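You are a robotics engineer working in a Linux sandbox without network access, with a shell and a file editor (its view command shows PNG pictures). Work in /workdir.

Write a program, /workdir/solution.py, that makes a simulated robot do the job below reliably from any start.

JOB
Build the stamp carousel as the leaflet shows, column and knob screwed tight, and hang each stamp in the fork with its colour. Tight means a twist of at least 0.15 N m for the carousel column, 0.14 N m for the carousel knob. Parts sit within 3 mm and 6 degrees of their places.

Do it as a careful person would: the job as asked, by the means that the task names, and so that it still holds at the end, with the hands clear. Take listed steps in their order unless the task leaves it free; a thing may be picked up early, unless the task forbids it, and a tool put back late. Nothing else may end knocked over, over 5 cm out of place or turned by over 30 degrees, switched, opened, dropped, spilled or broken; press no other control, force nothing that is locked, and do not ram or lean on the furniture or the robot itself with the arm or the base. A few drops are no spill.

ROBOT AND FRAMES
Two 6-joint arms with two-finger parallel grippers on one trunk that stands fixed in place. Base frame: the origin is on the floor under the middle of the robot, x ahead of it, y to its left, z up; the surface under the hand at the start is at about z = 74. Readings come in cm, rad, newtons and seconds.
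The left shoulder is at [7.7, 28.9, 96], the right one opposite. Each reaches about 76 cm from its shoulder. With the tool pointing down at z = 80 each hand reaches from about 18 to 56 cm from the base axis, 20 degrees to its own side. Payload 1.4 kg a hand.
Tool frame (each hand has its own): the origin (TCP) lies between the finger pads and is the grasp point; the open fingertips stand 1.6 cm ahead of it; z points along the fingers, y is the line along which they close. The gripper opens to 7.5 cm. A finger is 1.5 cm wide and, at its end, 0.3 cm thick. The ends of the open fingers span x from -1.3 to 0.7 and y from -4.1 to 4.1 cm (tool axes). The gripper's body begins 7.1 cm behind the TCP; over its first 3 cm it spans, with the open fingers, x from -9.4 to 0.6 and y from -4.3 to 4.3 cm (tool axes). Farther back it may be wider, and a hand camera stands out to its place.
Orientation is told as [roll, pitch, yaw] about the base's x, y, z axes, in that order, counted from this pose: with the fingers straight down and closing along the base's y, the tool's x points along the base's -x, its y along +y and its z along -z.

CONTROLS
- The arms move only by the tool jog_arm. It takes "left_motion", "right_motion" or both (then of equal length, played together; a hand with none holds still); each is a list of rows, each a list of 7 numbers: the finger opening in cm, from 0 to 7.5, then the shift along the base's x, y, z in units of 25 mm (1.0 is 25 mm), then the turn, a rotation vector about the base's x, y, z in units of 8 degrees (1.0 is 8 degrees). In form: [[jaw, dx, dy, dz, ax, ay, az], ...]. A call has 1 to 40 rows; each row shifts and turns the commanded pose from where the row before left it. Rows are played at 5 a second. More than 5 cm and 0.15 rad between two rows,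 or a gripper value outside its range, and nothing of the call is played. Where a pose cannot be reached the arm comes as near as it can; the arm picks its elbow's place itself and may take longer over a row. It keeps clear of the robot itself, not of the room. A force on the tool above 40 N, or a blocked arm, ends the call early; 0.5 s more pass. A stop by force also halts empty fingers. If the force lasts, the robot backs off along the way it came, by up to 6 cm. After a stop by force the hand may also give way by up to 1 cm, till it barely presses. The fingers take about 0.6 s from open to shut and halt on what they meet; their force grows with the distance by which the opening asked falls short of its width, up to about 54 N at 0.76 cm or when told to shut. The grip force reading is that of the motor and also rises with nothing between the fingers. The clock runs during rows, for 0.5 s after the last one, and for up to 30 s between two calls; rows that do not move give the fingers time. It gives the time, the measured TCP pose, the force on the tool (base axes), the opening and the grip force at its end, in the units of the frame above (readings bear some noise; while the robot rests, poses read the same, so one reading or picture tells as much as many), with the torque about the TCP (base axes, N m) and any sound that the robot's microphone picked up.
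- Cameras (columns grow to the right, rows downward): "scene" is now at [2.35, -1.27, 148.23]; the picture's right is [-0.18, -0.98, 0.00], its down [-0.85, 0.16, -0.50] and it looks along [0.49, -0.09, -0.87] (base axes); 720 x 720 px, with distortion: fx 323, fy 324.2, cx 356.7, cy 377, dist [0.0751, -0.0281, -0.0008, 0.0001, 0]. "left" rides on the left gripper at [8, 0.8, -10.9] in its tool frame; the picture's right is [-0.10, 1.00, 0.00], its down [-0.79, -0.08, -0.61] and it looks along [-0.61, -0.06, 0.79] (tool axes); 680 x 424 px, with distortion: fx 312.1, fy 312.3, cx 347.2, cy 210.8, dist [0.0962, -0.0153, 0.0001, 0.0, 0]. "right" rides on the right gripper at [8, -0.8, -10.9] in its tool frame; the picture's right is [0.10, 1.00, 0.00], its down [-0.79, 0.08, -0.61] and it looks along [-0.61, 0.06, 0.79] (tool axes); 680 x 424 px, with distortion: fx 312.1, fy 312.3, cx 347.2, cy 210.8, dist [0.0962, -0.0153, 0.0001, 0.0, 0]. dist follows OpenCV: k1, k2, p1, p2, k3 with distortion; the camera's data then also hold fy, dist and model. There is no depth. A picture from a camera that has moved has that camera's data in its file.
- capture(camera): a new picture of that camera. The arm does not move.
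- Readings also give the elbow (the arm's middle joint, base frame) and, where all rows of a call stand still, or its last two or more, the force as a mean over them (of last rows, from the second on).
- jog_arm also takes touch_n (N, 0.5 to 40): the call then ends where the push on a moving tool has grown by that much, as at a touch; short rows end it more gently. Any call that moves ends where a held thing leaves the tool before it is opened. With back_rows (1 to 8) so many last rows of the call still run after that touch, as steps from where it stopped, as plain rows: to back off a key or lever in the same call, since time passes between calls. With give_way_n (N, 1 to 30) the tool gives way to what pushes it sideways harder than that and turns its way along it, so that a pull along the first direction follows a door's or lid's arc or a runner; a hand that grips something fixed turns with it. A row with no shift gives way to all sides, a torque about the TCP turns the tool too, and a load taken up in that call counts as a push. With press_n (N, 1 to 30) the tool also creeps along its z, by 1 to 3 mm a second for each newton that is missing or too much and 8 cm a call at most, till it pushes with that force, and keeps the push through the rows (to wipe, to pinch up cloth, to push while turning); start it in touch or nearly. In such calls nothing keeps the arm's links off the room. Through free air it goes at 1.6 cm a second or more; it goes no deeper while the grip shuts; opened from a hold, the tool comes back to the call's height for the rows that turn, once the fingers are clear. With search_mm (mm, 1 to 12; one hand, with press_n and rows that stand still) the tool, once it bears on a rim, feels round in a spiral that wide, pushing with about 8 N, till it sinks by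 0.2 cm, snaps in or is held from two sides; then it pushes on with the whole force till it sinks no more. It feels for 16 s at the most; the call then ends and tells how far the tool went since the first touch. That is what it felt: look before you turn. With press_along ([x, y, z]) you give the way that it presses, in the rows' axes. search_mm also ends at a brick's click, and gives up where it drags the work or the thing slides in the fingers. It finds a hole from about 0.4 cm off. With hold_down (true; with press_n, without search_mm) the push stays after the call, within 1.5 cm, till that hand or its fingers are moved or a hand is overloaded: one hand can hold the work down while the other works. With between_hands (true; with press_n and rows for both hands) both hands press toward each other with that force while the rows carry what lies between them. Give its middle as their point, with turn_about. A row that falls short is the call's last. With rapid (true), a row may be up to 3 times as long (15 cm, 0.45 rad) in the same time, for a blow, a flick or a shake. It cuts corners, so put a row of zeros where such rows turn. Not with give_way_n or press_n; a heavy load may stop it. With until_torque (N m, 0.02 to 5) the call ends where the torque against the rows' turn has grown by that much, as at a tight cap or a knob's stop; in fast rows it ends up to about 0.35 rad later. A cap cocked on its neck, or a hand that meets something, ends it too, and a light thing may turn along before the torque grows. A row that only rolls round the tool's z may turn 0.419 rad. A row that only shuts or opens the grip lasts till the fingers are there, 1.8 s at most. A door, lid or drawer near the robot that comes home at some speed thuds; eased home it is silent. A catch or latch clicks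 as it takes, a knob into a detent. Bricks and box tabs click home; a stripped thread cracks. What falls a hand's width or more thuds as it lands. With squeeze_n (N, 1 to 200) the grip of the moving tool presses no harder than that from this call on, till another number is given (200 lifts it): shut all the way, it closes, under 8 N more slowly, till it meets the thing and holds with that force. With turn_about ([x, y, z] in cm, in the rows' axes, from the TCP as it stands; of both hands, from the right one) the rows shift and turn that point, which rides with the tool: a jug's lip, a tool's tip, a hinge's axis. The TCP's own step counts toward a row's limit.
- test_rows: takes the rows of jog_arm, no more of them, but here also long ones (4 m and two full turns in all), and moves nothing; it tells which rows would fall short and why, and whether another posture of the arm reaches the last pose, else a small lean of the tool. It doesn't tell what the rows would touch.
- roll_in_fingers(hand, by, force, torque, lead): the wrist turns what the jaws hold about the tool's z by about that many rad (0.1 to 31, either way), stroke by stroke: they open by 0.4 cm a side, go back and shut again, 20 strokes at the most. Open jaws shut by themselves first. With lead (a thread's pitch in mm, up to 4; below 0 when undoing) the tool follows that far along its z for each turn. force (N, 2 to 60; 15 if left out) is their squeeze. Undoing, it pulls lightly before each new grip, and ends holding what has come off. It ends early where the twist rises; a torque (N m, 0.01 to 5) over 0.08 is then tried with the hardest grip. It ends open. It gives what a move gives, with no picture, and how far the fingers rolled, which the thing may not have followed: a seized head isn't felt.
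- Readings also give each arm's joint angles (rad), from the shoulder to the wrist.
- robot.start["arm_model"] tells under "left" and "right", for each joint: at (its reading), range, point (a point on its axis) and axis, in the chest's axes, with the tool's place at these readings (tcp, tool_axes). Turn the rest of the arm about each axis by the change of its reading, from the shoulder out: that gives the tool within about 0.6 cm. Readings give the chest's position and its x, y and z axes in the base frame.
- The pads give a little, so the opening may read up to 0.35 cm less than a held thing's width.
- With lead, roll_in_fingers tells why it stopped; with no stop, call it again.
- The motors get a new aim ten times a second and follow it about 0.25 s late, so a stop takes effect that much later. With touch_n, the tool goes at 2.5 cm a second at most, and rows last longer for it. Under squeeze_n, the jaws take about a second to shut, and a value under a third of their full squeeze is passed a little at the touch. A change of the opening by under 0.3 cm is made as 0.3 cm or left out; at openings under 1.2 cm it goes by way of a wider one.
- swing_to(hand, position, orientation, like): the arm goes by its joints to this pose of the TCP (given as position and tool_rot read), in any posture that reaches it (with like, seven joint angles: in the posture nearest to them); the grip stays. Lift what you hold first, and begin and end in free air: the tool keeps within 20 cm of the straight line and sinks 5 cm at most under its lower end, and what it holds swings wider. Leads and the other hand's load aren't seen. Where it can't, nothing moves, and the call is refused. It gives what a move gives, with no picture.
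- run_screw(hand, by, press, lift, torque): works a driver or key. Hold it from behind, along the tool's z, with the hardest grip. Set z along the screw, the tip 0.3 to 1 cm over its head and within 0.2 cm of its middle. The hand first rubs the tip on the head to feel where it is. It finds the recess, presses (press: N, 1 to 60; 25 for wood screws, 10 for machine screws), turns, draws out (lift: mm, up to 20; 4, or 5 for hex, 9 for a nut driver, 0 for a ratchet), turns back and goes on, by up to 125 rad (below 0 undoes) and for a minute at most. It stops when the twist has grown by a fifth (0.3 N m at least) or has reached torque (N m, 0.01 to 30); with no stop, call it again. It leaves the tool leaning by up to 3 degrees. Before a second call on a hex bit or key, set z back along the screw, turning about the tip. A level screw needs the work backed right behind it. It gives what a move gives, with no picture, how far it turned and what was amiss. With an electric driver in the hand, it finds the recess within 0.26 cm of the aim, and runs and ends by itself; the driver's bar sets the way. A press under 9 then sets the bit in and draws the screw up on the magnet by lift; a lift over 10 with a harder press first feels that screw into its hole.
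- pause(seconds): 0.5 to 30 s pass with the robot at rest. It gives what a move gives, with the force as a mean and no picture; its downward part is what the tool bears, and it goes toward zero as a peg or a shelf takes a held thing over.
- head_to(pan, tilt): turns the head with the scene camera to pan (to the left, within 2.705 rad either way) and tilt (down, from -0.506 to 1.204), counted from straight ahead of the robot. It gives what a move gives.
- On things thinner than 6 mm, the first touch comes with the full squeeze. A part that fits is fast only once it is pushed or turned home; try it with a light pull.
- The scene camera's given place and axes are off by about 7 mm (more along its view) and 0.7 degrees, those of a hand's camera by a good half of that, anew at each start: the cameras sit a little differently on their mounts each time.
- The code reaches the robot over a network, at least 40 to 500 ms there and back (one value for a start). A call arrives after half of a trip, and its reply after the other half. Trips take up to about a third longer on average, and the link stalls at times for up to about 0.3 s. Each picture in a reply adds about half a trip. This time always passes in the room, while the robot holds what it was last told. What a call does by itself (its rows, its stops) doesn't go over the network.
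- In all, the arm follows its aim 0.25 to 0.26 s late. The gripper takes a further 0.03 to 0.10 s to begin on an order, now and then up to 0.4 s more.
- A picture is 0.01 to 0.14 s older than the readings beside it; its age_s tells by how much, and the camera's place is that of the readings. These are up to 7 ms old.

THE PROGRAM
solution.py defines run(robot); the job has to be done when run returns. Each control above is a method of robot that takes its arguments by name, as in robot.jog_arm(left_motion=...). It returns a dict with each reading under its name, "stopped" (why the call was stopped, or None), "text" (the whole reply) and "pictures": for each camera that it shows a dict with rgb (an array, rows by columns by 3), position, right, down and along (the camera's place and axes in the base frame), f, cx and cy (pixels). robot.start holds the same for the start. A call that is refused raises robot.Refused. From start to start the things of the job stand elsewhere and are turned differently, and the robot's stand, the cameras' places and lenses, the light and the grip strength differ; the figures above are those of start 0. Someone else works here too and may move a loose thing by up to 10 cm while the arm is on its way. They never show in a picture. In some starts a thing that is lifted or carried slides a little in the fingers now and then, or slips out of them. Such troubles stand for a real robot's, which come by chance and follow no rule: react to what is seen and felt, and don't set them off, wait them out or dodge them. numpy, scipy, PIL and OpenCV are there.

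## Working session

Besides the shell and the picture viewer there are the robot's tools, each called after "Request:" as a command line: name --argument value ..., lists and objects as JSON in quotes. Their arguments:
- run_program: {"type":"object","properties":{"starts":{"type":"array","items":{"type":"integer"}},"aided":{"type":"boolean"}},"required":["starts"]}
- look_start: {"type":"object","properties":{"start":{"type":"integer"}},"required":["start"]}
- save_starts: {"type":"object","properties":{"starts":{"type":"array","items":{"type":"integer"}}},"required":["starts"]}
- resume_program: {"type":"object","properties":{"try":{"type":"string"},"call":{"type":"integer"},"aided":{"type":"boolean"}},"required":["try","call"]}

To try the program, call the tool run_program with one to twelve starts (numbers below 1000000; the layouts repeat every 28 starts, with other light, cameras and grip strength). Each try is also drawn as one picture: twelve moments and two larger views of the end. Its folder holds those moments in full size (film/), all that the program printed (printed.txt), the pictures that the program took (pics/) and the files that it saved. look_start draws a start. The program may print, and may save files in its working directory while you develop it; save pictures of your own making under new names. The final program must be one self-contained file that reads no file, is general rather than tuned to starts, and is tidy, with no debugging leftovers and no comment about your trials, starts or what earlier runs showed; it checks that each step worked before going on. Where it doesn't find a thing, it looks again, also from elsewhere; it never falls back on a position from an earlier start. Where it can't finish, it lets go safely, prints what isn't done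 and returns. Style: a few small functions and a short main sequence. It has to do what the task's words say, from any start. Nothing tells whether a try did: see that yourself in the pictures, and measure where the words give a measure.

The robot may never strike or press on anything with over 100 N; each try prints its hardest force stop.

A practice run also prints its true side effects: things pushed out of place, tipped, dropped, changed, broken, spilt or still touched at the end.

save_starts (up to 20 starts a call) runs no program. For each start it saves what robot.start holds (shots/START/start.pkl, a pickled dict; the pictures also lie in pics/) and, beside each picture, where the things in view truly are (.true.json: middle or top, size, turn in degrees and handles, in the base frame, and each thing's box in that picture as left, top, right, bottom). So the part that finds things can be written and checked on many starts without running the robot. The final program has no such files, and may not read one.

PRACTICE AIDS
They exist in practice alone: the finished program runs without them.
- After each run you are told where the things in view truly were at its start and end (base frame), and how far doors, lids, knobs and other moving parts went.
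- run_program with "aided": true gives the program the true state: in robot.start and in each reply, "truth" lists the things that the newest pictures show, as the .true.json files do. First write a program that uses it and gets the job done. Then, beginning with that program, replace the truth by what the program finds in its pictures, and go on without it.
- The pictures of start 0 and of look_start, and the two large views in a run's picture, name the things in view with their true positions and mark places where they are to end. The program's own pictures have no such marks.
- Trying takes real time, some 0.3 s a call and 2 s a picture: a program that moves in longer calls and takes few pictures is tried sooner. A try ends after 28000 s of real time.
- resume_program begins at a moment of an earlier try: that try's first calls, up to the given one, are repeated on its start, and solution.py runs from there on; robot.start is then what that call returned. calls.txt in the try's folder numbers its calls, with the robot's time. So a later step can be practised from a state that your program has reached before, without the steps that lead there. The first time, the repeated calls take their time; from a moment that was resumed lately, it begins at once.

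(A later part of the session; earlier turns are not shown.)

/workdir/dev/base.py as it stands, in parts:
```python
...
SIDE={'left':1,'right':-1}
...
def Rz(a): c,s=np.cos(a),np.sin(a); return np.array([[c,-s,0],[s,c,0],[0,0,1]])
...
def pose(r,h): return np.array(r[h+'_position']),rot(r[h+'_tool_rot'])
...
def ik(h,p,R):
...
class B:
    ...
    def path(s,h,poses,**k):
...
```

View /workdir/view/b.png

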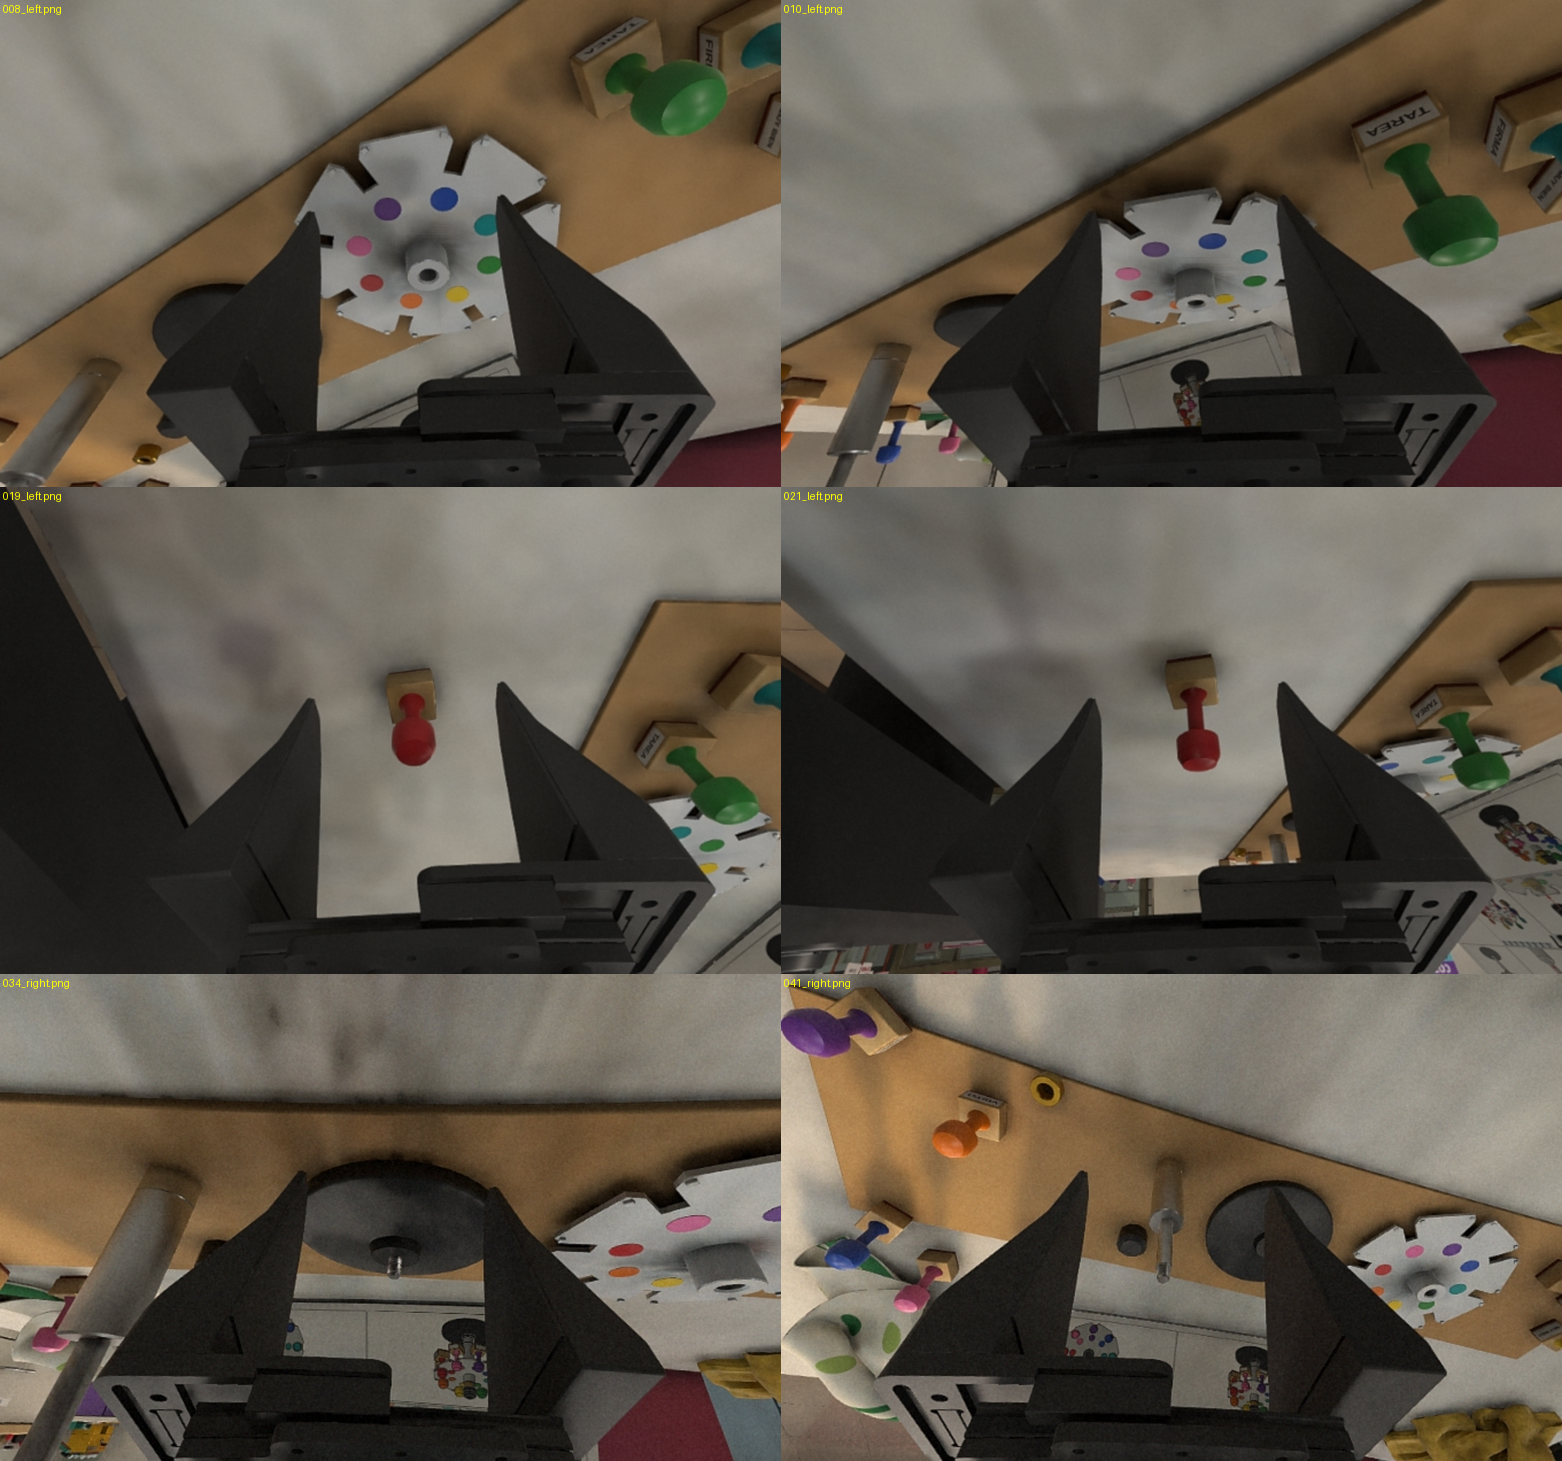

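View /workdir/view/a.png

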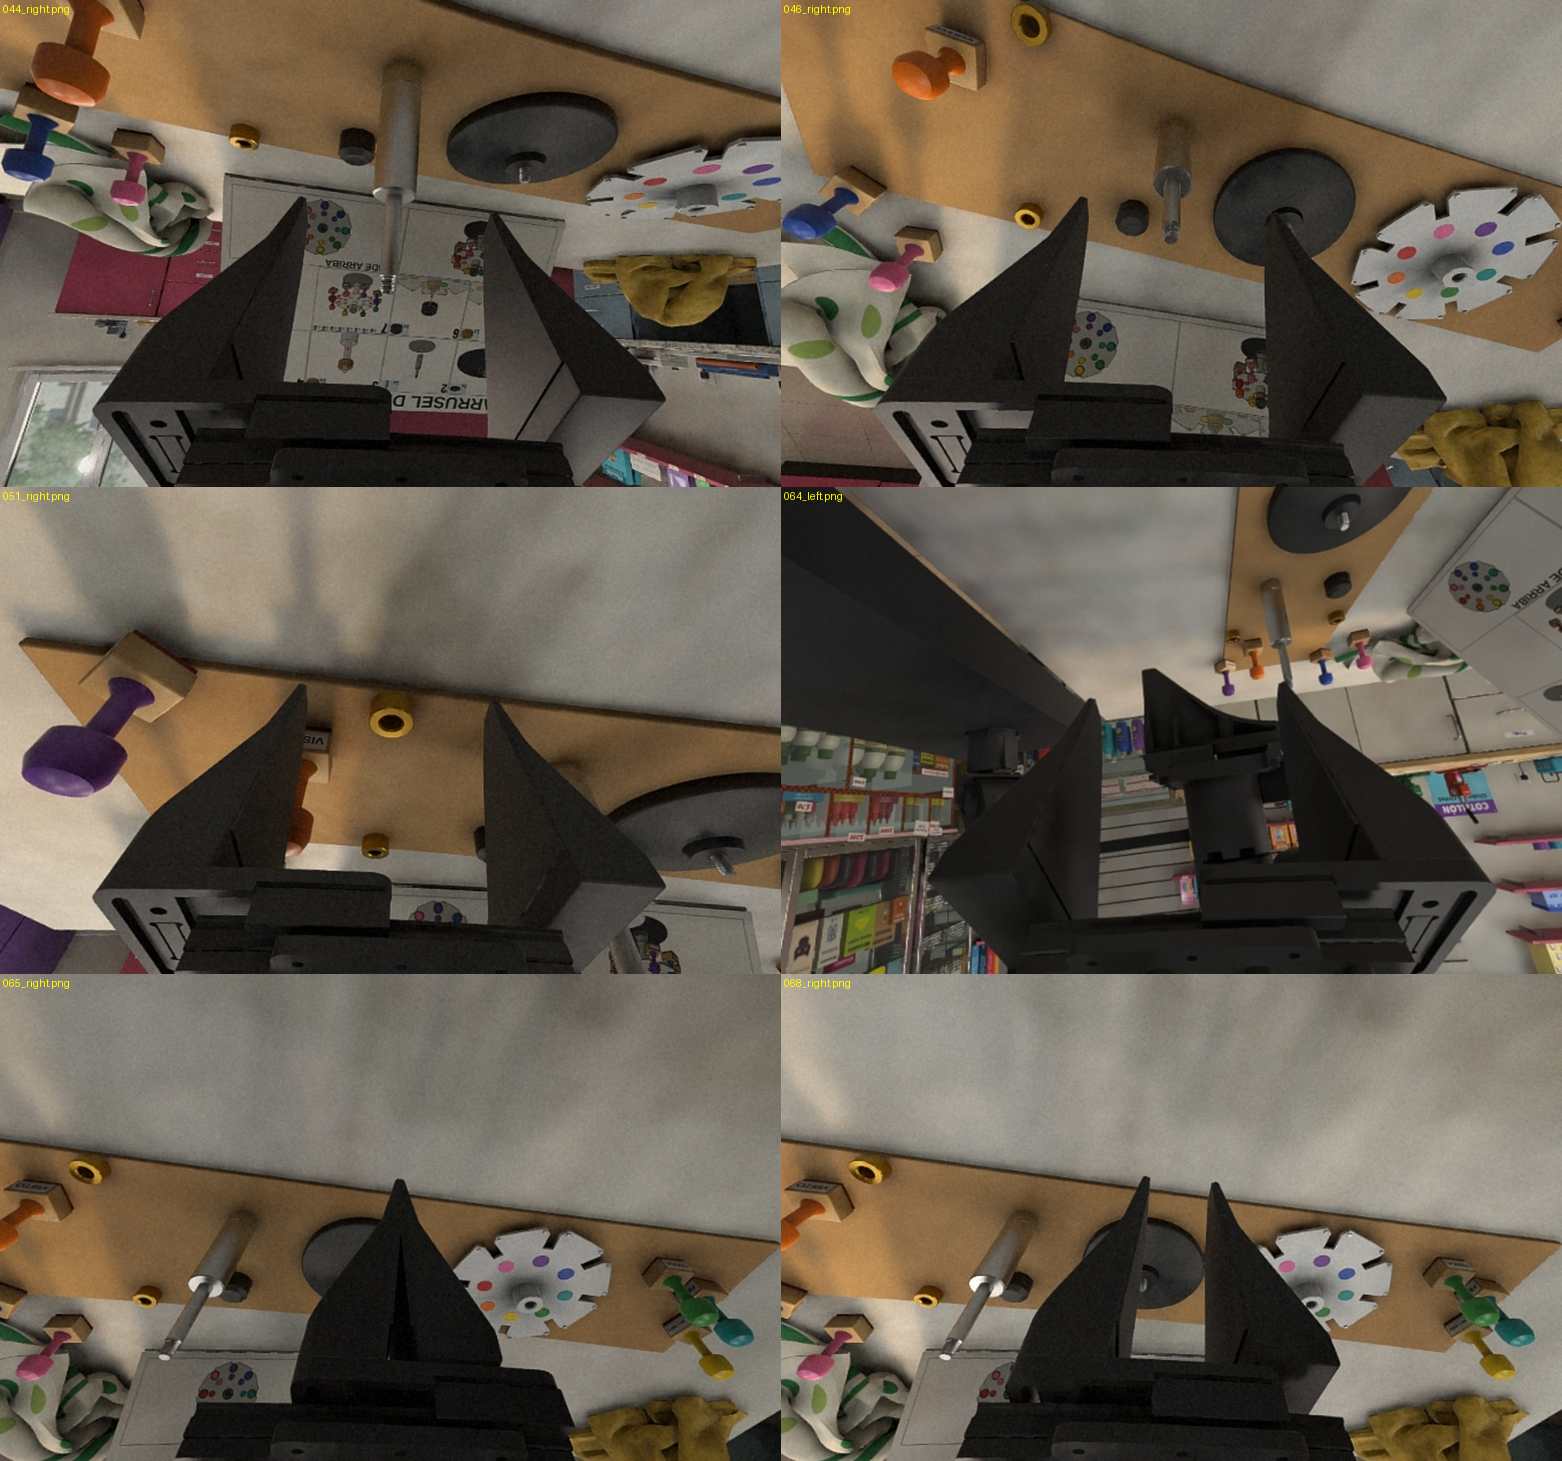

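```bash
cd /workdir; cat > dev/ov0.py <<'E'
import sys; sys.path.insert(0,'/workdir/dev')
from base import *
L=pickle.load(open('/workdir/runs/004_start0/log.pkl','rb'))
import json
T=json.load(open('/workdir/shots/0/pics/000_scene.true.json'))['things']
def proj(p,X):
    R=np.array([p['right'],p['down'],p['along']]); c=(X-p['position'])@R.T
    x=c[:,:2]/c[:,2:]; r2=(x**2).sum(1,keepdims=True); d=p['dist']
    x=x*(1+d[0]*r2+d[1]*r2*r2)
    return (x*[p['f'],p['fy']]+[p['cx'],p['cy']])[(c[:,2]>1)&(r2[:,0]<2.5)]
def circ(c,r,z): a=np.linspace(0,6.283,int(30*r)+12); return np.c_[c[0]+r*np.cos(a),c[1]+r*np.sin(a),z+0*a]
ims=[]
for e in L:
    if e['kind']=='move':
        h=e['h']; print(h[0],np.degrees(ik(h,*pose(e['r'],h))-ik(h,*e['cmd'][h])).round(2),(pose(e['r'],h)[0]-e['cmd'][h][0]).round(2),e['r'][h+'_ft_force'])
    if e['kind']!='pic': continue
    p=e['pic']; im=cv2.imdecode(p['rgb'],1)[:,:,::-1].copy()
    for t in T:
        r=t['size'][0]/2
        if 'wheel' in t['name']: r=7.5
        if 'board' in t['name']:
            X=np.array([[t['centre'][0]+s*9,t['centre'][1]+y,74.6] for s in(-1,1) for y in np.arange(-38,38.1,.5)])
        else: X=np.vstack([circ(t['centre'],r,z) for z in t['foot_top_z']])
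        for u in proj(p,X): cv2.circle(im,(int(u[0]),int(u[1])),0,(0,255,0),-1)
    if e['cam']!='scene': ims.append(im)
cv2.imwrite('/workdir/view/a.png',np.vstack([np.hstack([ims[1],ims[5]]),np.hstack([ims[12],ims[16]])]))
E
python3 dev/ov0.py
```

```text
l [-0.01  1.13 -1.68  0.19  0.87 -1.73] [0.62 0.23 0.19] [1.3, 0.1, 1.3]
l [ 0.63  0.53 -1.66  1.53  0.23  1.41] [0.33 0.54 0.35] [-3.5, 2.8, -0.5]
l [ 0.55 -0.2  -1.34  1.42  0.06  0.99] [0.37 0.39 0.72] [-1.9, 0.6, 0.1]
l [ 0.05  1.89 -1.5   1.39 -0.17 -0.24] [-0.12  0.02 -0.73] [2.8, -2.3, 0.0]
l [-0.54  1.51  0.25 -2.35  0.29  1.06] [ 0.76 -0.29 -1.01] [-0.1, -0.3, -0.5]
l [-0.31 -1.26 -0.36 -0.47  0.92 -0.47] [ 0.56 -0.01  0.37] [-0.7, 0.2, 0.0]
l [ 0.61  0.77 -0.74  0.99 -0.87  0.73] [-0.07  0.05  0.04] [1.7, 0.0, -0.4]
l [ 0.44  0.96 -0.5   0.54 -0.68 -0.95] [-0.2   0.01 -0.22] [2.5, -0.2, -0.5]
l [-0.53  0.73 -0.6   0.87  0.98 -0.83] [-0.22  0.06 -0.12] [2.3, -0.7, -0.4]
l [ 0.5  -1.18  1.29 -2.06 -1.37  2.91] [ 0.27  0.03 -0.02] [-2.3, 0.6, -0.1]
l [ 0.52  1.23 -0.61  0.54 -0.64  1.01] [-0.12  0.05 -0.26] [2.3, 0.0, -0.8]
l [-0.21  1.24  1.16 -1.41 -0.47 -2.61] [ 0.06 -0.45 -1.02] [0.8, -0.1, -1.3]
r [ 0.45 -0.57  0.2   1.28  0.66 -0.36] [-0.79  0.11  0.43] [-3.5, -1.5, -1.0]
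r [ 0.12 -1.04  1.9   0.26  0.43  1.02] [-0.78 -0.07  0.12] [-4.6, -1.5, -0.3]
r [-0.39  2.16 -1.18  1.26  1.05  0.81] [-0.32 -0.14 -1.18] [4.1, 1.9, -1.7]
r [ 0.27 -1.16  0.94 -0.31 -0.35  1.  ] [-0.14  0.13  0.52] [-3.6, -1.2, 0.5]
r [-0.16  0.47  1.81 -1.37 -0.89 -0.44] [-0.05 -0.5  -1.15] [-0.5, -0.6, -0.9]
r [ 0.32  1.31 -0.48  0.78 -0.79  1.32] [-0.19  0.02 -0.52] [2.9, 0.8, 1.2]
r [-0.46  1.17 -0.93  1.31  0.93  0.68] [-0.1   0.01 -0.44] [3.0, 0.2, -0.3]
r [ 0.37 -1.62  1.85 -1.28 -0.7   0.74] [-0.17  0.07  0.29] [-3.4, -1.1, -1.0]
r [ 0.43  1.91 -1.08  0.76 -0.71  1.11] [-0.03  0.1  -0.53] [2.6, 0.5, -0.8]
r [ 0.25 -0.68 -0.75  0.92 -0.79  0.65] [ 0.35 -0.04  0.63] [0.6, 0.8, 0.6]
r [ 0.08  0.76  0.75 -0.49 -0.32  0.36] [-0.43 -0.01 -0.63] [-0.2, 0.8, -1.4]
r [-0.19  1.42  0.6  -2.17 -0.19 -1.39] [ 0.61 -0.17 -1.07] [0.3, -0.2, -1.2]
r [ 0.2  -0.9   1.24  0.65  0.17 -1.81] [-0.77 -0.48  0.11] [-2.9, -1.4, -1.3]
l [ 0.72 -1.06 -0.92  1.64  1.61 -1.66] [0.21 0.85 0.81] [-0.1, 0.3, 1.7]
r [ 0.32 -0.73  0.47  0.59  0.23 -0.31] [-0.5  -0.06  0.29] [-2.7, -1.9, -0.3]
r [ 0.38 -0.76  0.48  0.52  0.16 -0.19] [-0.49 -0.02  0.3 ] [-0.8, -1.2, -0.2]
```

View /workdir/view/a.png

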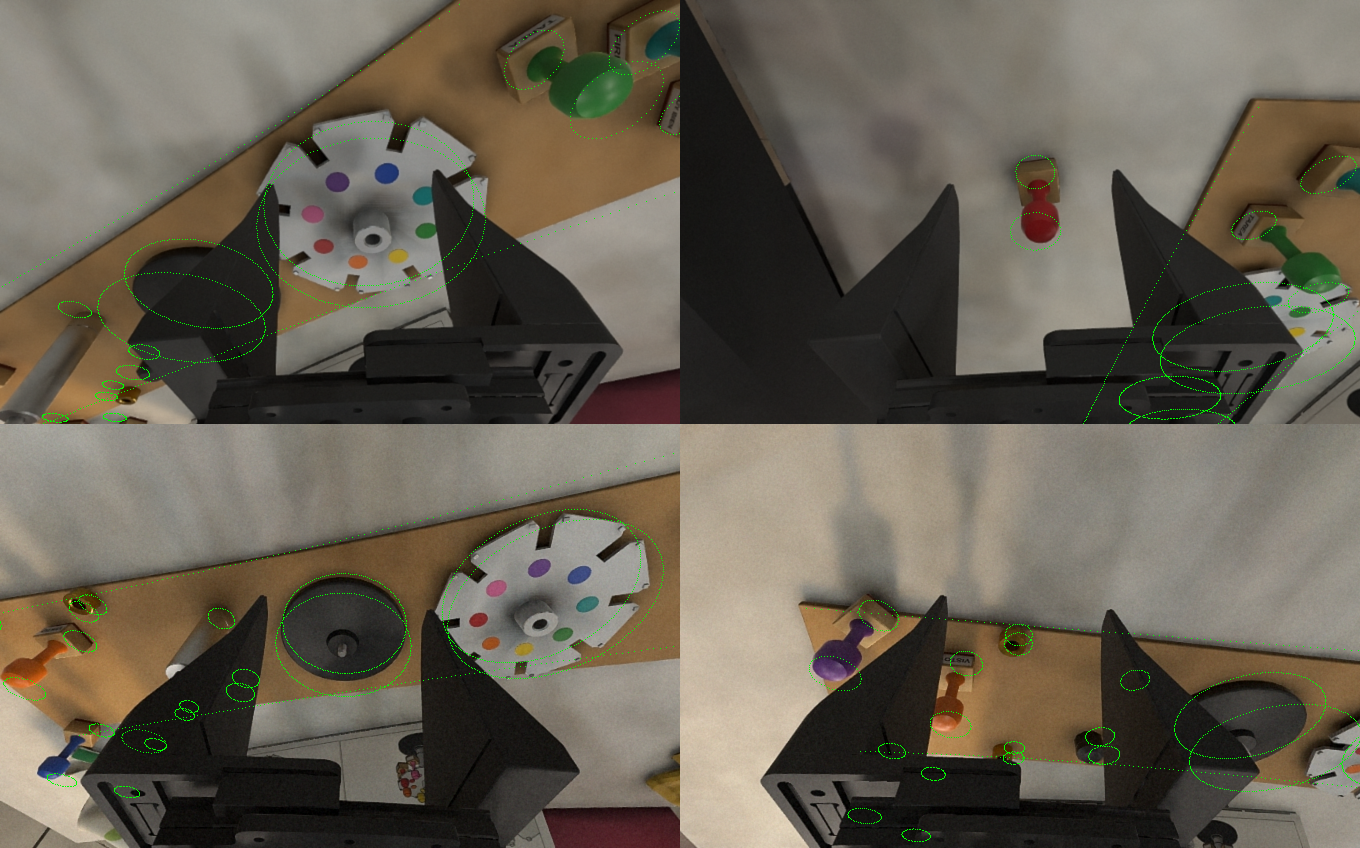

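```bash
cd /workdir; cat > dev/zoom.py <<'E'
import sys,cv2,numpy as np
# zoom.py cols size  file:cx,cy,half ...
a=sys.argv; cols=int(a[1]); S=int(a[2]); ims=[]
for s in a[3:]:
    f,b=s.split(':'); x,y,h=map(int,b.split(','))
    im=cv2.imread(f); M=np.array([[S/2/h,0,S/2-x*S/2/h],[0,S/2/h,S/2-y*S/2/h]])
    im=cv2.warpAffine(im,M,(S,S),flags=cv2.INTER_CUBIC); im=(255*(im/255.)**0.7).astype(np.uint8)
    cv2.putText(im,f.split('/')[-1],(2,12),0,0.4,(0,255,255)); ims.append(im)
while len(ims)%cols: ims.append(ims[0]*0)
cv2.imwrite('/workdir/view/a.png',np.vstack([np.hstack(ims[i:i+cols]) for i in range(0,len(ims),cols)]))
E
cd runs/004_start0/pics; python3 /workdir/dev/zoom.py 3 460 021_left.png:360,195,60 010_left.png:560,155,85 008_left.png:400,170,85 044_right.png:345,150,110 044_right.png:310,127,25 036_right.png:345,225,60
```

```text
(no output)
```

View /workdir/view/a.png

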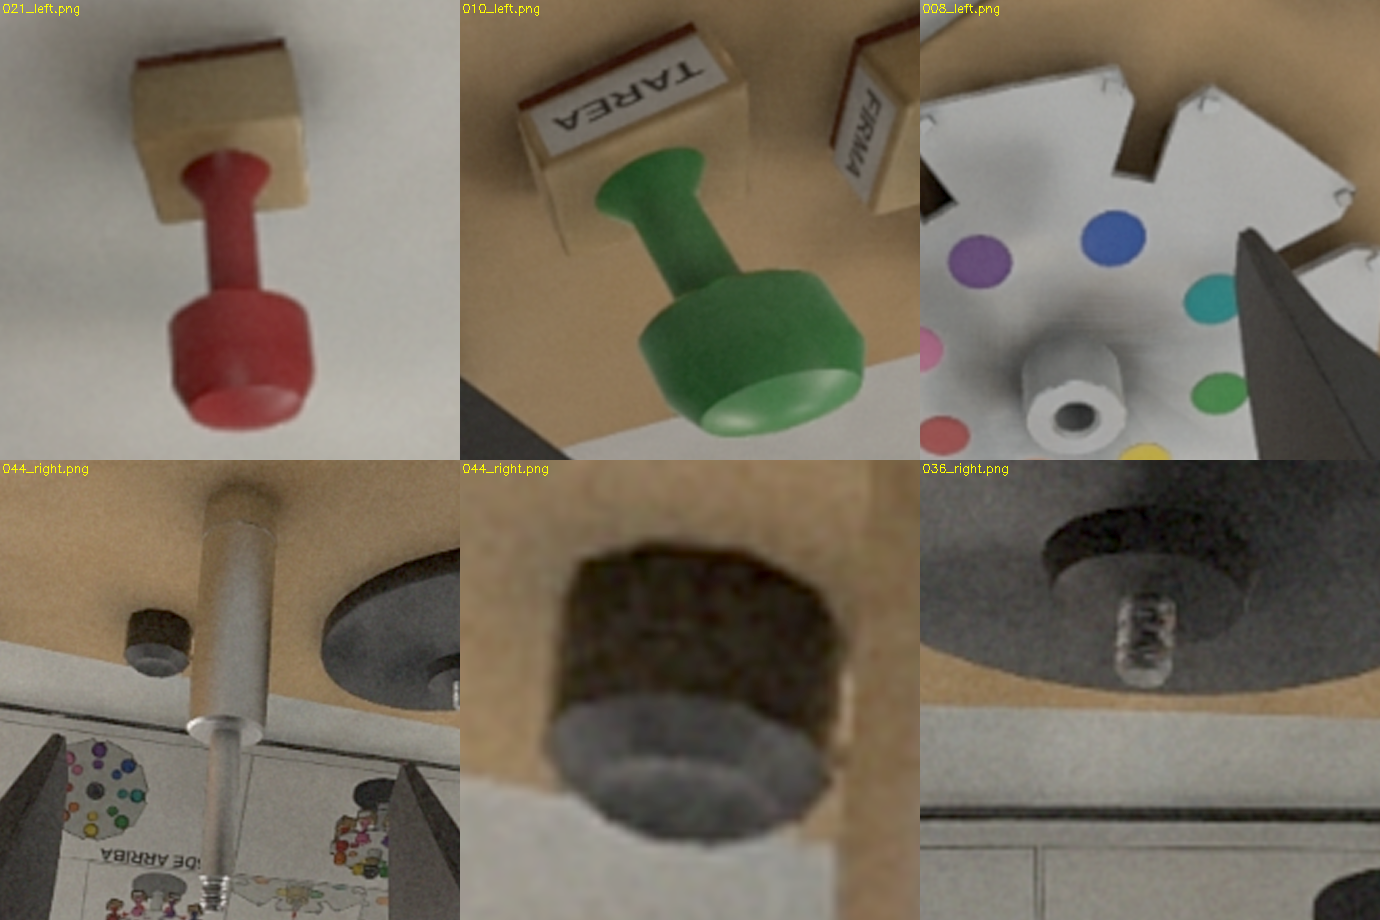

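```bash
cd /workdir; cat > dev/vis.py <<'E'
import sys; sys.path.insert(0,'/workdir/dev')
from base import *
def unit(v): v=np.asarray(v,float); return v/np.maximum(np.linalg.norm(v,axis=-1,keepdims=True),1e-9)
def frame(p=(0,0,0),R=np.eye(3)):
    T=np.eye(4); T[:3,:3]=R; T[:3,3]=p; return T
def twist(x): return frame(x[:3],Rot.from_rotvec(x[3:]).as_matrix())
def untwist(T): return np.r_[T[:3,3],Rot.from_matrix(T[:3,:3]).as_rotvec()]
def apply(T,P): return np.asarray(P,float)@T[:3,:3].T+T[:3,3]
inv=np.linalg.inv
from scipy.spatial import ConvexHull
class Shape:
    def __init__(s): s.E=np.zeros((0,13)); s.solids=[]
    def edge(s,P,T,N1,N2,sharp):
        s.E=np.vstack([s.E,np.hstack([np.broadcast_to(a,P.shape) for a in (P,T,N1,N2)]+[np.full((len(P),1),sharp)])])
    def line(s,a,b,N1,N2,sharp,step=0.25):
        a,b=np.array(a,float),np.array(b,float); n=int(np.linalg.norm(b-a)/step+0.637)
        if n: s.edge(a+(b-a)*(np.arange(n)[:,None]+.5)/n,unit(b-a),N1,N2,sharp)
    def solid(s,P): s.solids.append(np.unique(ConvexHull(P).equations.round(5),axis=0)); return s
    def lathe(s,prof,at=(0,0),sharp=(),solid=True):
        prof=np.array(prof,float); d=unit(np.diff(prof,axis=0)); n=np.c_[d[:,1],-d[:,0]]; o=np.r_[at,0]
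        sw=lambda v,a: np.c_[v[0]*np.cos(a),v[0]*np.sin(a),v[1]+0*a]
        for i in range(1,len(prof)-1):
            a=np.linspace(0,2*np.pi,int(8.3+22*prof[i,0]),endpoint=False)
            s.edge(o+sw(prof[i],a),sw([1,0],a+np.pi/2),sw(n[i-1],a),sw(n[i],a),i in sharp)
        a=np.linspace(0,2*np.pi,40,endpoint=False)
        for i in range(len(d)):
            if d[i,1]>0:
                k=int(np.linalg.norm(prof[i+1]-prof[i])/0.25+0.637)
                for t in (np.arange(k)+.5)/max(k,1): s.edge(o+sw(prof[i]+t*(prof[i+1]-prof[i]),a),sw(d[i],a),sw(n[i],a-a[1]/2),sw(n[i],a+a[1]/2),0)
                if solid: s.solid(o+np.vstack([sw(prof[i],a[::2]),sw(prof[i+1],a[::2])]))
        return s
    def prism(s,poly,z0,z1,step=0.25,solid=True,sharp=0):
        P=np.c_[poly,np.zeros(len(poly))]; Q=np.roll(P,-1,0); N=np.cross(unit(Q-P),[0,0,1]); Z=np.array([0,0,1.])
        for i in range(len(P)):
            s.line(P[i]+Z*z0,Q[i]+Z*z0,N[i],-Z,0,step); s.line(P[i]+Z*z1,Q[i]+Z*z1,N[i],Z,sharp,step); s.line(P[i]+Z*z0,P[i]+Z*z1,N[i],N[i-1],0,step)
        return s.solid(np.vstack([P+Z*z0,P+Z*z1])) if solid else s
    def facing(s,eye):
        v=eye-s.E[:,:3]; a=(v*s.E[:,6:9]).sum(1)>0; b=(v*s.E[:,9:12]).sum(1)>0
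        return np.flatnonzero((a!=b)|(a&b&(s.E[:,12]>0)))
    def hides(s,eye,P,grow=-0.02):
        out=np.zeros(len(P),bool)
        for H in s.solids:
            a=P@H[:,:3].T+H[:,3]-grow; b=eye@H[:,:3].T+H[:,3]-grow
            t=a/np.where(a==b,1e-9,a-b)
            out|=np.where(a>b,t,0).max(1).clip(0)<np.where(a<b,t,1).min(1).clip(None,1)
        return out
def rect(a,b): return np.array([[a,b],[-a,b],[-a,-b],[a,-b]])
class Cam:
    def __init__(s,p):
        s.rgb=p['rgb'] if p['rgb'].ndim==3 else cv2.imdecode(p['rgb'],1)
        s.T=frame(p['position'],Rot.from_matrix(np.array([p['right'],p['down'],p['along']]).T).as_matrix()); s.T0=s.T.copy()
        s.f=np.array([p['f'],p['fy']]); s.c=np.array([p['cx'],p['cy']]); s.d=np.array(p['dist'],float)
        s.lab=cv2.GaussianBlur(cv2.cvtColor(s.rgb.astype(np.float32)/255,cv2.COLOR_RGB2Lab),(0,0),0.7)
    def proj(s,P,T=None):
        c=apply(inv(s.T if T is None else T),P); x=c[...,:2]/np.maximum(c[...,2:],1e-3); r2=np.minimum((x**2).sum(-1,keepdims=True),3)
        t=s.d[[3,2]]
        return (x*(1+s.d[0]*r2+s.d[1]*r2*r2+2*(x@t)[...,None])+r2*t)*s.f+s.c
    def ray(s,uv):
        K=np.array([[s.f[0],0,s.c[0]],[0,s.f[1],s.c[1]],[0,0,1]])
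        x=cv2.undistortPoints(np.array(uv,float).reshape(-1,1,2),K,s.d).reshape(-1,2)
        return unit(np.c_[x,np.ones(len(x))])@s.T[:3,:3].T
    def onz(s,uv,z): d=s.ray(uv); return s.T[:3,3]+d*((z-s.T[2,3])/d[:,2:])
    def profile(s,uv,n,span):
        k=np.arange(-span-1,span+1.01,0.5); t=n[:,::-1]*[1,-1]; acc=0
        for o in (-1,0,1):
            X=(uv[:,None]+n[:,None]*k[:,None]+o*t[:,None]).astype(np.float32)
            acc=acc+cv2.remap(s.lab,X[...,0],X[...,1],cv2.INTER_CUBIC,borderMode=cv2.BORDER_REPLICATE)/3
        return k[1:-1],np.linalg.norm(acc[:,2:]-acc[:,:-2],axis=2)
    def snap(s,uv,n,span):
        k,g=s.profile(uv,n,span); a,b,c=g[:,:-2],g[:,1:-1],g[:,2:]; k=k[1:-1]
        sc=np.where((b>a)&(b>=c),b*np.exp(-(k/span)**2),0); j=sc.argmax(1); i=np.arange(len(j))
        a,b,c=a[i,j],b[i,j],c[i,j]
        return k[j]+0.25*(a-c)/np.minimum(a-2*b+c,-1e-6)*(sc[i,j]>0),np.clip((b-1.5)/5,0,1)*(sc[i,j]>0)
def hand_shape(gap):
    s=Shape()
    for sg in (-1,1):
        s.solid(np.array([[x,sg*(gap/2+y),z] for x,y,z in [(.7,0,1.6),(.7,.3,1.6),(-1.3,0,1.6),(-1.3,.3,1.6),(.6,0,-6),(.6,2.4,-6),(-9.4,0,-5),(-9.4,2.4,-6),(.6,2.4,-7.5),(.6,0,-7.5),(-9.4,0,-7.5)]]))
    s.solid(np.array([[x,y,z] for x in(-9.4,.6) for y in(-4.5,4.5) for z in (-6.1,-10.1)]))
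    return s
def visible(cam,items,hand=None,margin=3):
    """items: list of (shape,T). returns per item index array"""
    eye=cam.T[:3,3]; out=[]; h,w=cam.rgb.shape[:2]
    for sh,T in items:
        i=sh.facing(apply(inv(T),eye)); P=apply(T,sh.E[i,:3]); uv=cam.proj(P)
        k=(uv>margin).all(1)&(uv<[w-margin,h-margin]).all(1); i,P=i[k],P[k]
        for s2,T2,g in [(a,b,-0.02) for a,b in items]+([(*hand,0.25)] if hand else []):
            if len(i): k=~s2.hides(apply(inv(T2),eye),apply(inv(T2),P),g); i,P=i[k],P[k]
        out.append(i)
    return out
def normals(cam,P,Tn):
    uv=cam.proj(P); t=unit(cam.proj(P+0.01*Tn)-uv); return uv,t[:,::-1]*[1,-1]
E
cat > dev/dims.py <<'E'
from vis import *
D0=dict(fR=6.0,fH=1.2,fr=1.6,fh=2.0,sr=0.4,sh=3.4, cR=1.2,cH=8.0,cr=0.5,ch=12.6,ct=0.4, oR=1.1,or_=0.58,oH=1.2, kR=1.5,kH=1.6,kr=1.0,kT=2.1,
 bW=1.4,bH=1.7,n0=0.75,n1=0.4,nz=2.2,h0r=0.85,h0z=4.6,h1r=1.1,h1z=5.0,h2r=1.1,h2z=5.9,h3r=0.75,h3z=6.4,
 wR=1.2,wr=0.58,wH=2.2,wT=0.4,dR=3.9,dr=0.7,s0=5.5,s1=7.0,s2=7.6,sw=0.5,sm=1.0,BW=9.0,BL=38.0)
def shapes(D):
    g=type('o',(),D); S={}
    S['foot']=Shape().lathe([(0,0),(g.fR,0),(g.fR,g.fH),(g.fr,g.fH),(g.fr,g.fh),(g.sr,g.fh),(g.sr,g.sh),(0,g.sh)],sharp=(2,3,4))
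    S['column']=Shape().lathe([(0,0),(g.cR,0),(g.cR,g.cH),(g.cr,g.cH),(g.cr,g.ch),(g.ct,g.ch),(g.ct,13.6),(0,13.6)],sharp=(2,))
    S['collar']=Shape().lathe([(0,0),(g.oR,0),(g.oR,g.oH),(g.or_,g.oH),(0,g.oH)],sharp=(2,3))
    S['knob']=Shape().lathe([(0,0),(g.kR,0),(g.kR,g.kH),(g.kr,g.kT),(0,g.kT)],sharp=(2,))
    S['handled']=Shape().prism(rect(g.bW,g.bW),0,g.bH).lathe([(0,g.bH),(g.n0,g.bH),(g.n1,g.nz),(g.n1,g.h0z),(g.h0r,g.h0z),(g.h1r,g.h1z),(g.h2r,g.h2z),(g.h3r,g.h3z),(0,g.h3z)])
    w=Shape().lathe([(0,g.wT),(g.wR,g.wT),(g.wR,g.wH),(g.wr,g.wH),(0,g.wH)],sharp=(2,3)); poly=[]
    for k in range(8):
        M=Rz(k*np.pi/4)[:2,:2]
        w.lathe([(2*g.dr,g.wT),(g.dr,g.wT),(0,g.wT)],at=M@[g.dR,0],sharp=(1,))
        poly+=[M@v for v in [(g.s2,-g.sm),(g.s1,-g.sw),(g.s0,-g.sw),(g.s0,g.sw),(g.s1,g.sw),(g.s2,g.sm)]]
    for a,b in zip(poly,poly[1:]+poly[:1]): w.line([*a,g.wT],[*b,g.wT],[0,0,1],[0,0,1],1)
    S['wheel']=w.solid(np.array([[*(0.93*p),z] for p in poly for z in (0,g.wT)]))
    S['board']=Shape().prism(rect(g.BL,g.BW),0,0.6,step=1.0,sharp=1)
    return S
def place(t):
    k=[k for k in ('foot','column','collar','knob','handled','wheel','board') if k in t['name']]
    return (k[0],frame([*t['centre'][:2],t['foot_top_z'][0]],Rz(np.radians(t['yaw'])))) if k and not t.get('tilt') else None
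def draw(cam,items,hand=None,k=1):
    im=cv2.resize(cam.rgb[:,:,::-1],None,fx=k,fy=k,interpolation=cv2.INTER_CUBIC)
    for (sh,T),i in zip(items,visible(cam,items,hand)):
        for u in cam.proj(apply(T,sh.E[i,:3])): cv2.circle(im,(int((u[0]+.5)*k),int((u[1]+.5)*k)),0 if k<3 else 1,(0,255,0),-1)
    return im
def fitcam(cam,items,hand,spans=(20,20,16,12,12,8,6,4,3,2),sig=(1.5,0.08)):
    T0=cam.T.copy(); x=np.zeros(6); W=np.diag(1/np.repeat(sig,3)**2)
    for it,span in enumerate(spans):
        if it%3==0:
            vis=visible(cam,items,hand and (hand[0],cam.T@hand[1]))
            P=np.vstack([apply(T,s.E[i,:3]) for (s,T),i in zip(items,vis)]); Tn=np.vstack([s.E[i,3:6]@T[:3,:3].T for (s,T),i in zip(items,vis)])
        if len(P)<10: return 0,0
        uv,n=normals(cam,P,Tn); d,w=cam.snap(uv,n,span)
        J=np.stack([((cam.proj(P,T0@twist(x+1e-4*e))-uv)*n).sum(1)/1e-4 for e in np.eye(6)],1); dx=np.zeros(6)
        for c in (span/2,span/3,span/4,span/6,span/6):
            ww=w/(1+((d-J@dx)/max(c,0.5))**2)**2/max(1,span/2)**2
            dx=np.linalg.solve(J.T@(J*ww[:,None])+W,J.T@(ww*d)-W@x)
        x+=dx; cam.T=T0@twist(x)
    return len(P),np.mean((w>0.3)&(abs(d-J@dx)<1))
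E
cat > dev/cal1.py <<'E'
from dims import *
import json
L=pickle.load(open('/workdir/runs/004_start0/log.pkl','rb'))
TT=[place(t) for t in json.load(open('/workdir/shots/0/pics/000_scene.true.json'))['things']]
S=shapes(D0); items=[(S[k],T) for k,T in TT]
cams=[];ims=[]
for e in L:
    if e['kind']!='pic': continue
    c=Cam(e['pic']); h=e['cam']
    hand=None if h=='scene' else (hand_shape(e['r'][h+'_finger_gap']),inv(c.T)@frame(*pose(e['r'],h)))
    t0=time.time(); q=fitcam(c,items,hand); x=untwist(inv(c.T0)@c.T)
    print(len(cams),h,q[0],round(q[1],2),x[:3].round(2),np.degrees(x[3:]).round(2),round(time.time()-t0,1))
    cams.append(c.T); ims.append(draw(c,items,hand and (hand[0],c.T@hand[1])))
pickle.dump(cams,open('/workdir/dev/cams4.pkl','wb'))
cv2.imwrite('/workdir/view/a.png',np.vstack([np.hstack([ims[2],ims[6]]),np.hstack([ims[13],ims[17]])]))
E
cd dev; python3 cal1.py
```

```text
0 scene 2591 0.79 [-0.17 -0.42 -0.66] [-0.95  0.1  -0.36] 0.4
1 left 1369 0.49 [ 0.04 -0.14 -0.3 ] [-0.33 -1.01  2.67] 0.3
2 left 906 0.4 [ 0.2  -0.13 -0.3 ] [-0.2  -1.02  2.51] 0.2
3 left 998 0.25 [-1.17  0.69 -0.18] [1.59 2.34 0.64] 0.3
4 left 140 0.75 [ 0.14  0.08 -0.52] [-0.19 -1.34  2.19] 0.1
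5 left 323 0.66 [ 0.11 -0.37 -0.63] [-0.77 -1.03  2.17] 0.2
6 left 447 0.5 [ 0.34 -0.29 -0.6 ] [-0.43 -1.63  2.47] 0.2
7 left 537 0.59 [ 0.32 -0.11 -0.48] [ 0.23 -1.9   2.89] 0.3
8 left 407 0.35 [0.19 0.89 0.27] [ 2.75 -1.34  0.15] 0.1
9 right 1241 0.51 [-0.51 -0.04 -0.3 ] [ 0.59  1.62 -2.17] 0.3
10 right 876 0.36 [-0.69 -0.15 -0.45] [ 0.4   1.85 -2.37] 0.2
11 right 775 0.35 [-0.92 -0.28 -0.17] [ 0.21  2.15 -1.84] 0.2
12 right 720 0.3 [-0.86 -0.12 -0.37] [ 0.29  2.47 -1.73] 0.2
13 right 1253 0.48 [-0.69 -0.01 -0.02] [ 0.23  1.58 -2.02] 0.3
14 right 1578 0.57 [-0.58 -0.05 -0.35] [ 0.46  2.34 -1.73] 0.3
15 right 1558 0.48 [-0.76 -0.01 -0.2 ] [ 0.86  2.31 -1.54] 0.3
16 right 1632 0.53 [-0.59 -0.06 -0.31] [ 0.17  2.41 -1.76] 0.3
17 right 474 0.42 [ 0.64  0.66 -0.11] [ 1.89 -0.26 -1.04] 0.2
18 right 528 0.47 [-0.78 -0.15 -0.33] [ 0.05  3.16 -1.57] 0.2
19 right 474 0.44 [ 0.64  0.71 -0.05] [ 1.74 -0.13 -0.97] 0.2
20 left 1194 0.8 [ 0.27  0.62 -0.11] [ 1.33 -1.12  2.84] 0.2
21 scene 2593 0.47 [-0.34 -0.22 -0.61] [-0.84  0.19 -0.39] 0.4
22 left 1183 0.81 [ 0.33  0.61 -0.1 ] [ 1.26 -1.26  2.87] 0.2
23 scene 2593 0.47 [-0.34 -0.15 -0.59] [-0.8   0.19 -0.38] 0.4
24 left 1205 0.81 [ 0.33  0.69 -0.15] [ 1.27 -1.23  2.87] 0.2
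25 right 1674 0.65 [-0.76 -0.24 -0.23] [ 0.27  1.94 -2.1 ] 0.3
26 left 1204 0.82 [ 0.31  0.63 -0.15] [ 1.23 -1.22  2.87] 0.2
27 right 1485 0.66 [-0.75 -0.25 -0.2 ] [ 0.28  1.87 -2.09] 0.3
```

View /workdir/view/a.png

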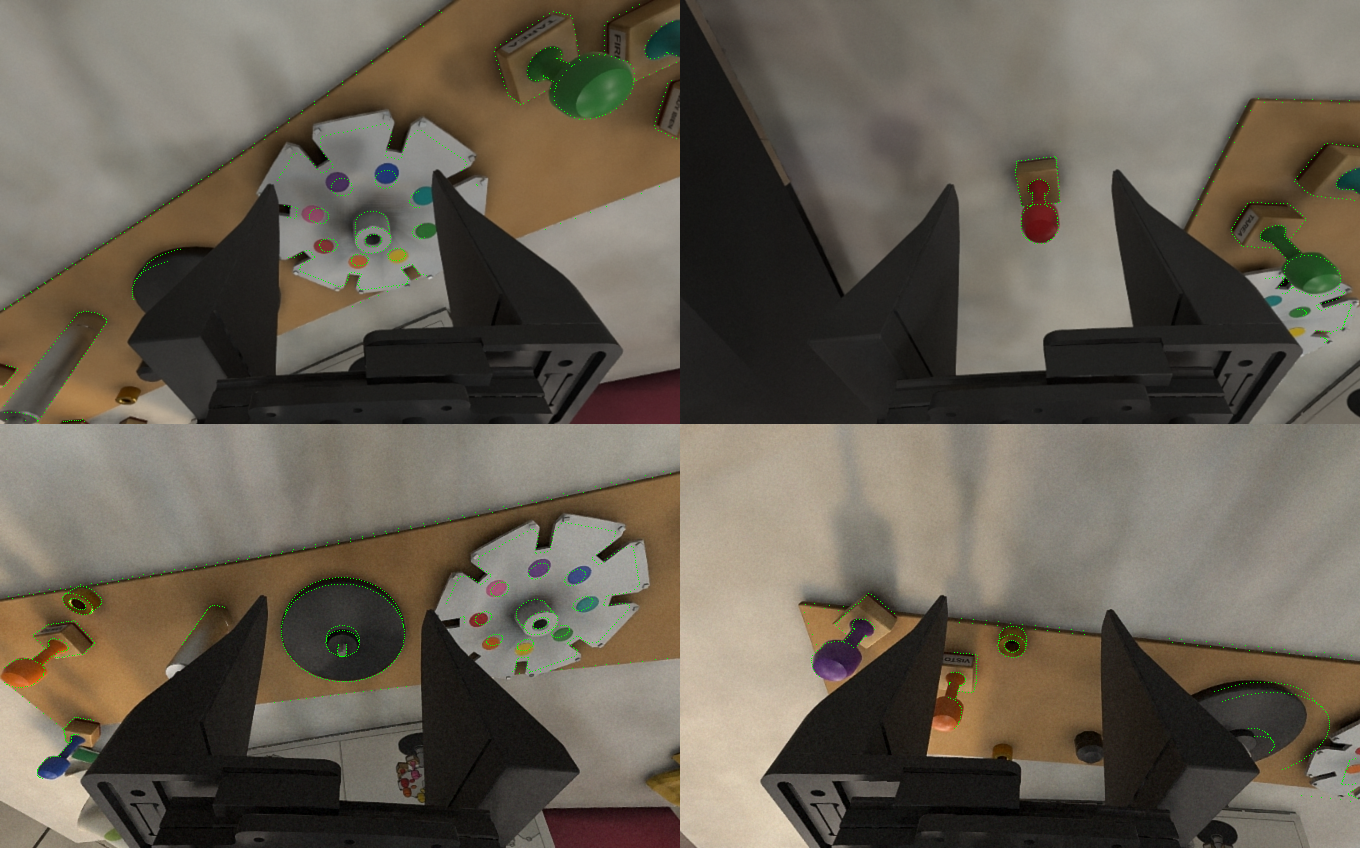

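```bash
cd /workdir/dev; cat > fing.py <<'E'
from dims import *
L=pickle.load(open('/workdir/runs/004_start0/log.pkl','rb'))
out=[]
for h in SIDE:
    es=[e for e in L if e['kind']=='pic' and e['cam']==h and e['r'][h+'_finger_gap']>7]
    cs=[Cam(e['pic']) for e in es]
    print(np.mean([untwist(inv(frame(*pose(e['r'],h)))@c.T) for e,c in zip(es,cs)],0),np.std([untwist(inv(frame(*pose(e['r'],h)))@c.T) for e,c in zip(es,cs)],0))
    m=np.mean([c.rgb for c in cs],0); cv2.imwrite(f'/workdir/view/mean_{h}.png',(255*(m[:,:,::-1]/160).clip(0,1)**0.8))
print([ (e['r']['right_finger_gap'],e['r']['right_grip_force']) for e in L[-7:]])
E
python3 fing.py; cd ../view;  python3 /workdir/dev/zoom.py 3 480 mean_right.png:210,290,135 mean_right.png:258,190,30 mean_right.png:435,205,30 ../runs/004_start0/pics/064_left.png:375,230,80 ../runs/004_start0/pics/065_right.png:346,200,30 ../runs/004_start0/pics/062_scene.png:390,360,100
```

```text
[  7.963   0.818 -10.894  -0.498  -0.55    1.604] [0.055 0.139 0.052 0.002 0.006 0.008]
[  8.02   -0.765 -10.875  -0.534  -0.484   1.413] [0.022 0.028 0.037 0.002 0.001 0.001]
[(7.5, 0.0), (0.0, 38.8), (0.0, 38.8), (0.0, 38.8), (2.5, 0.0), (2.5, 0.0), (2.5, 0.0)][ WARN:0@0.454] global loadsave.cpp:1063 imwrite_ Unsupported depth image for selected encoder is fallbacked to CV_8U.
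```

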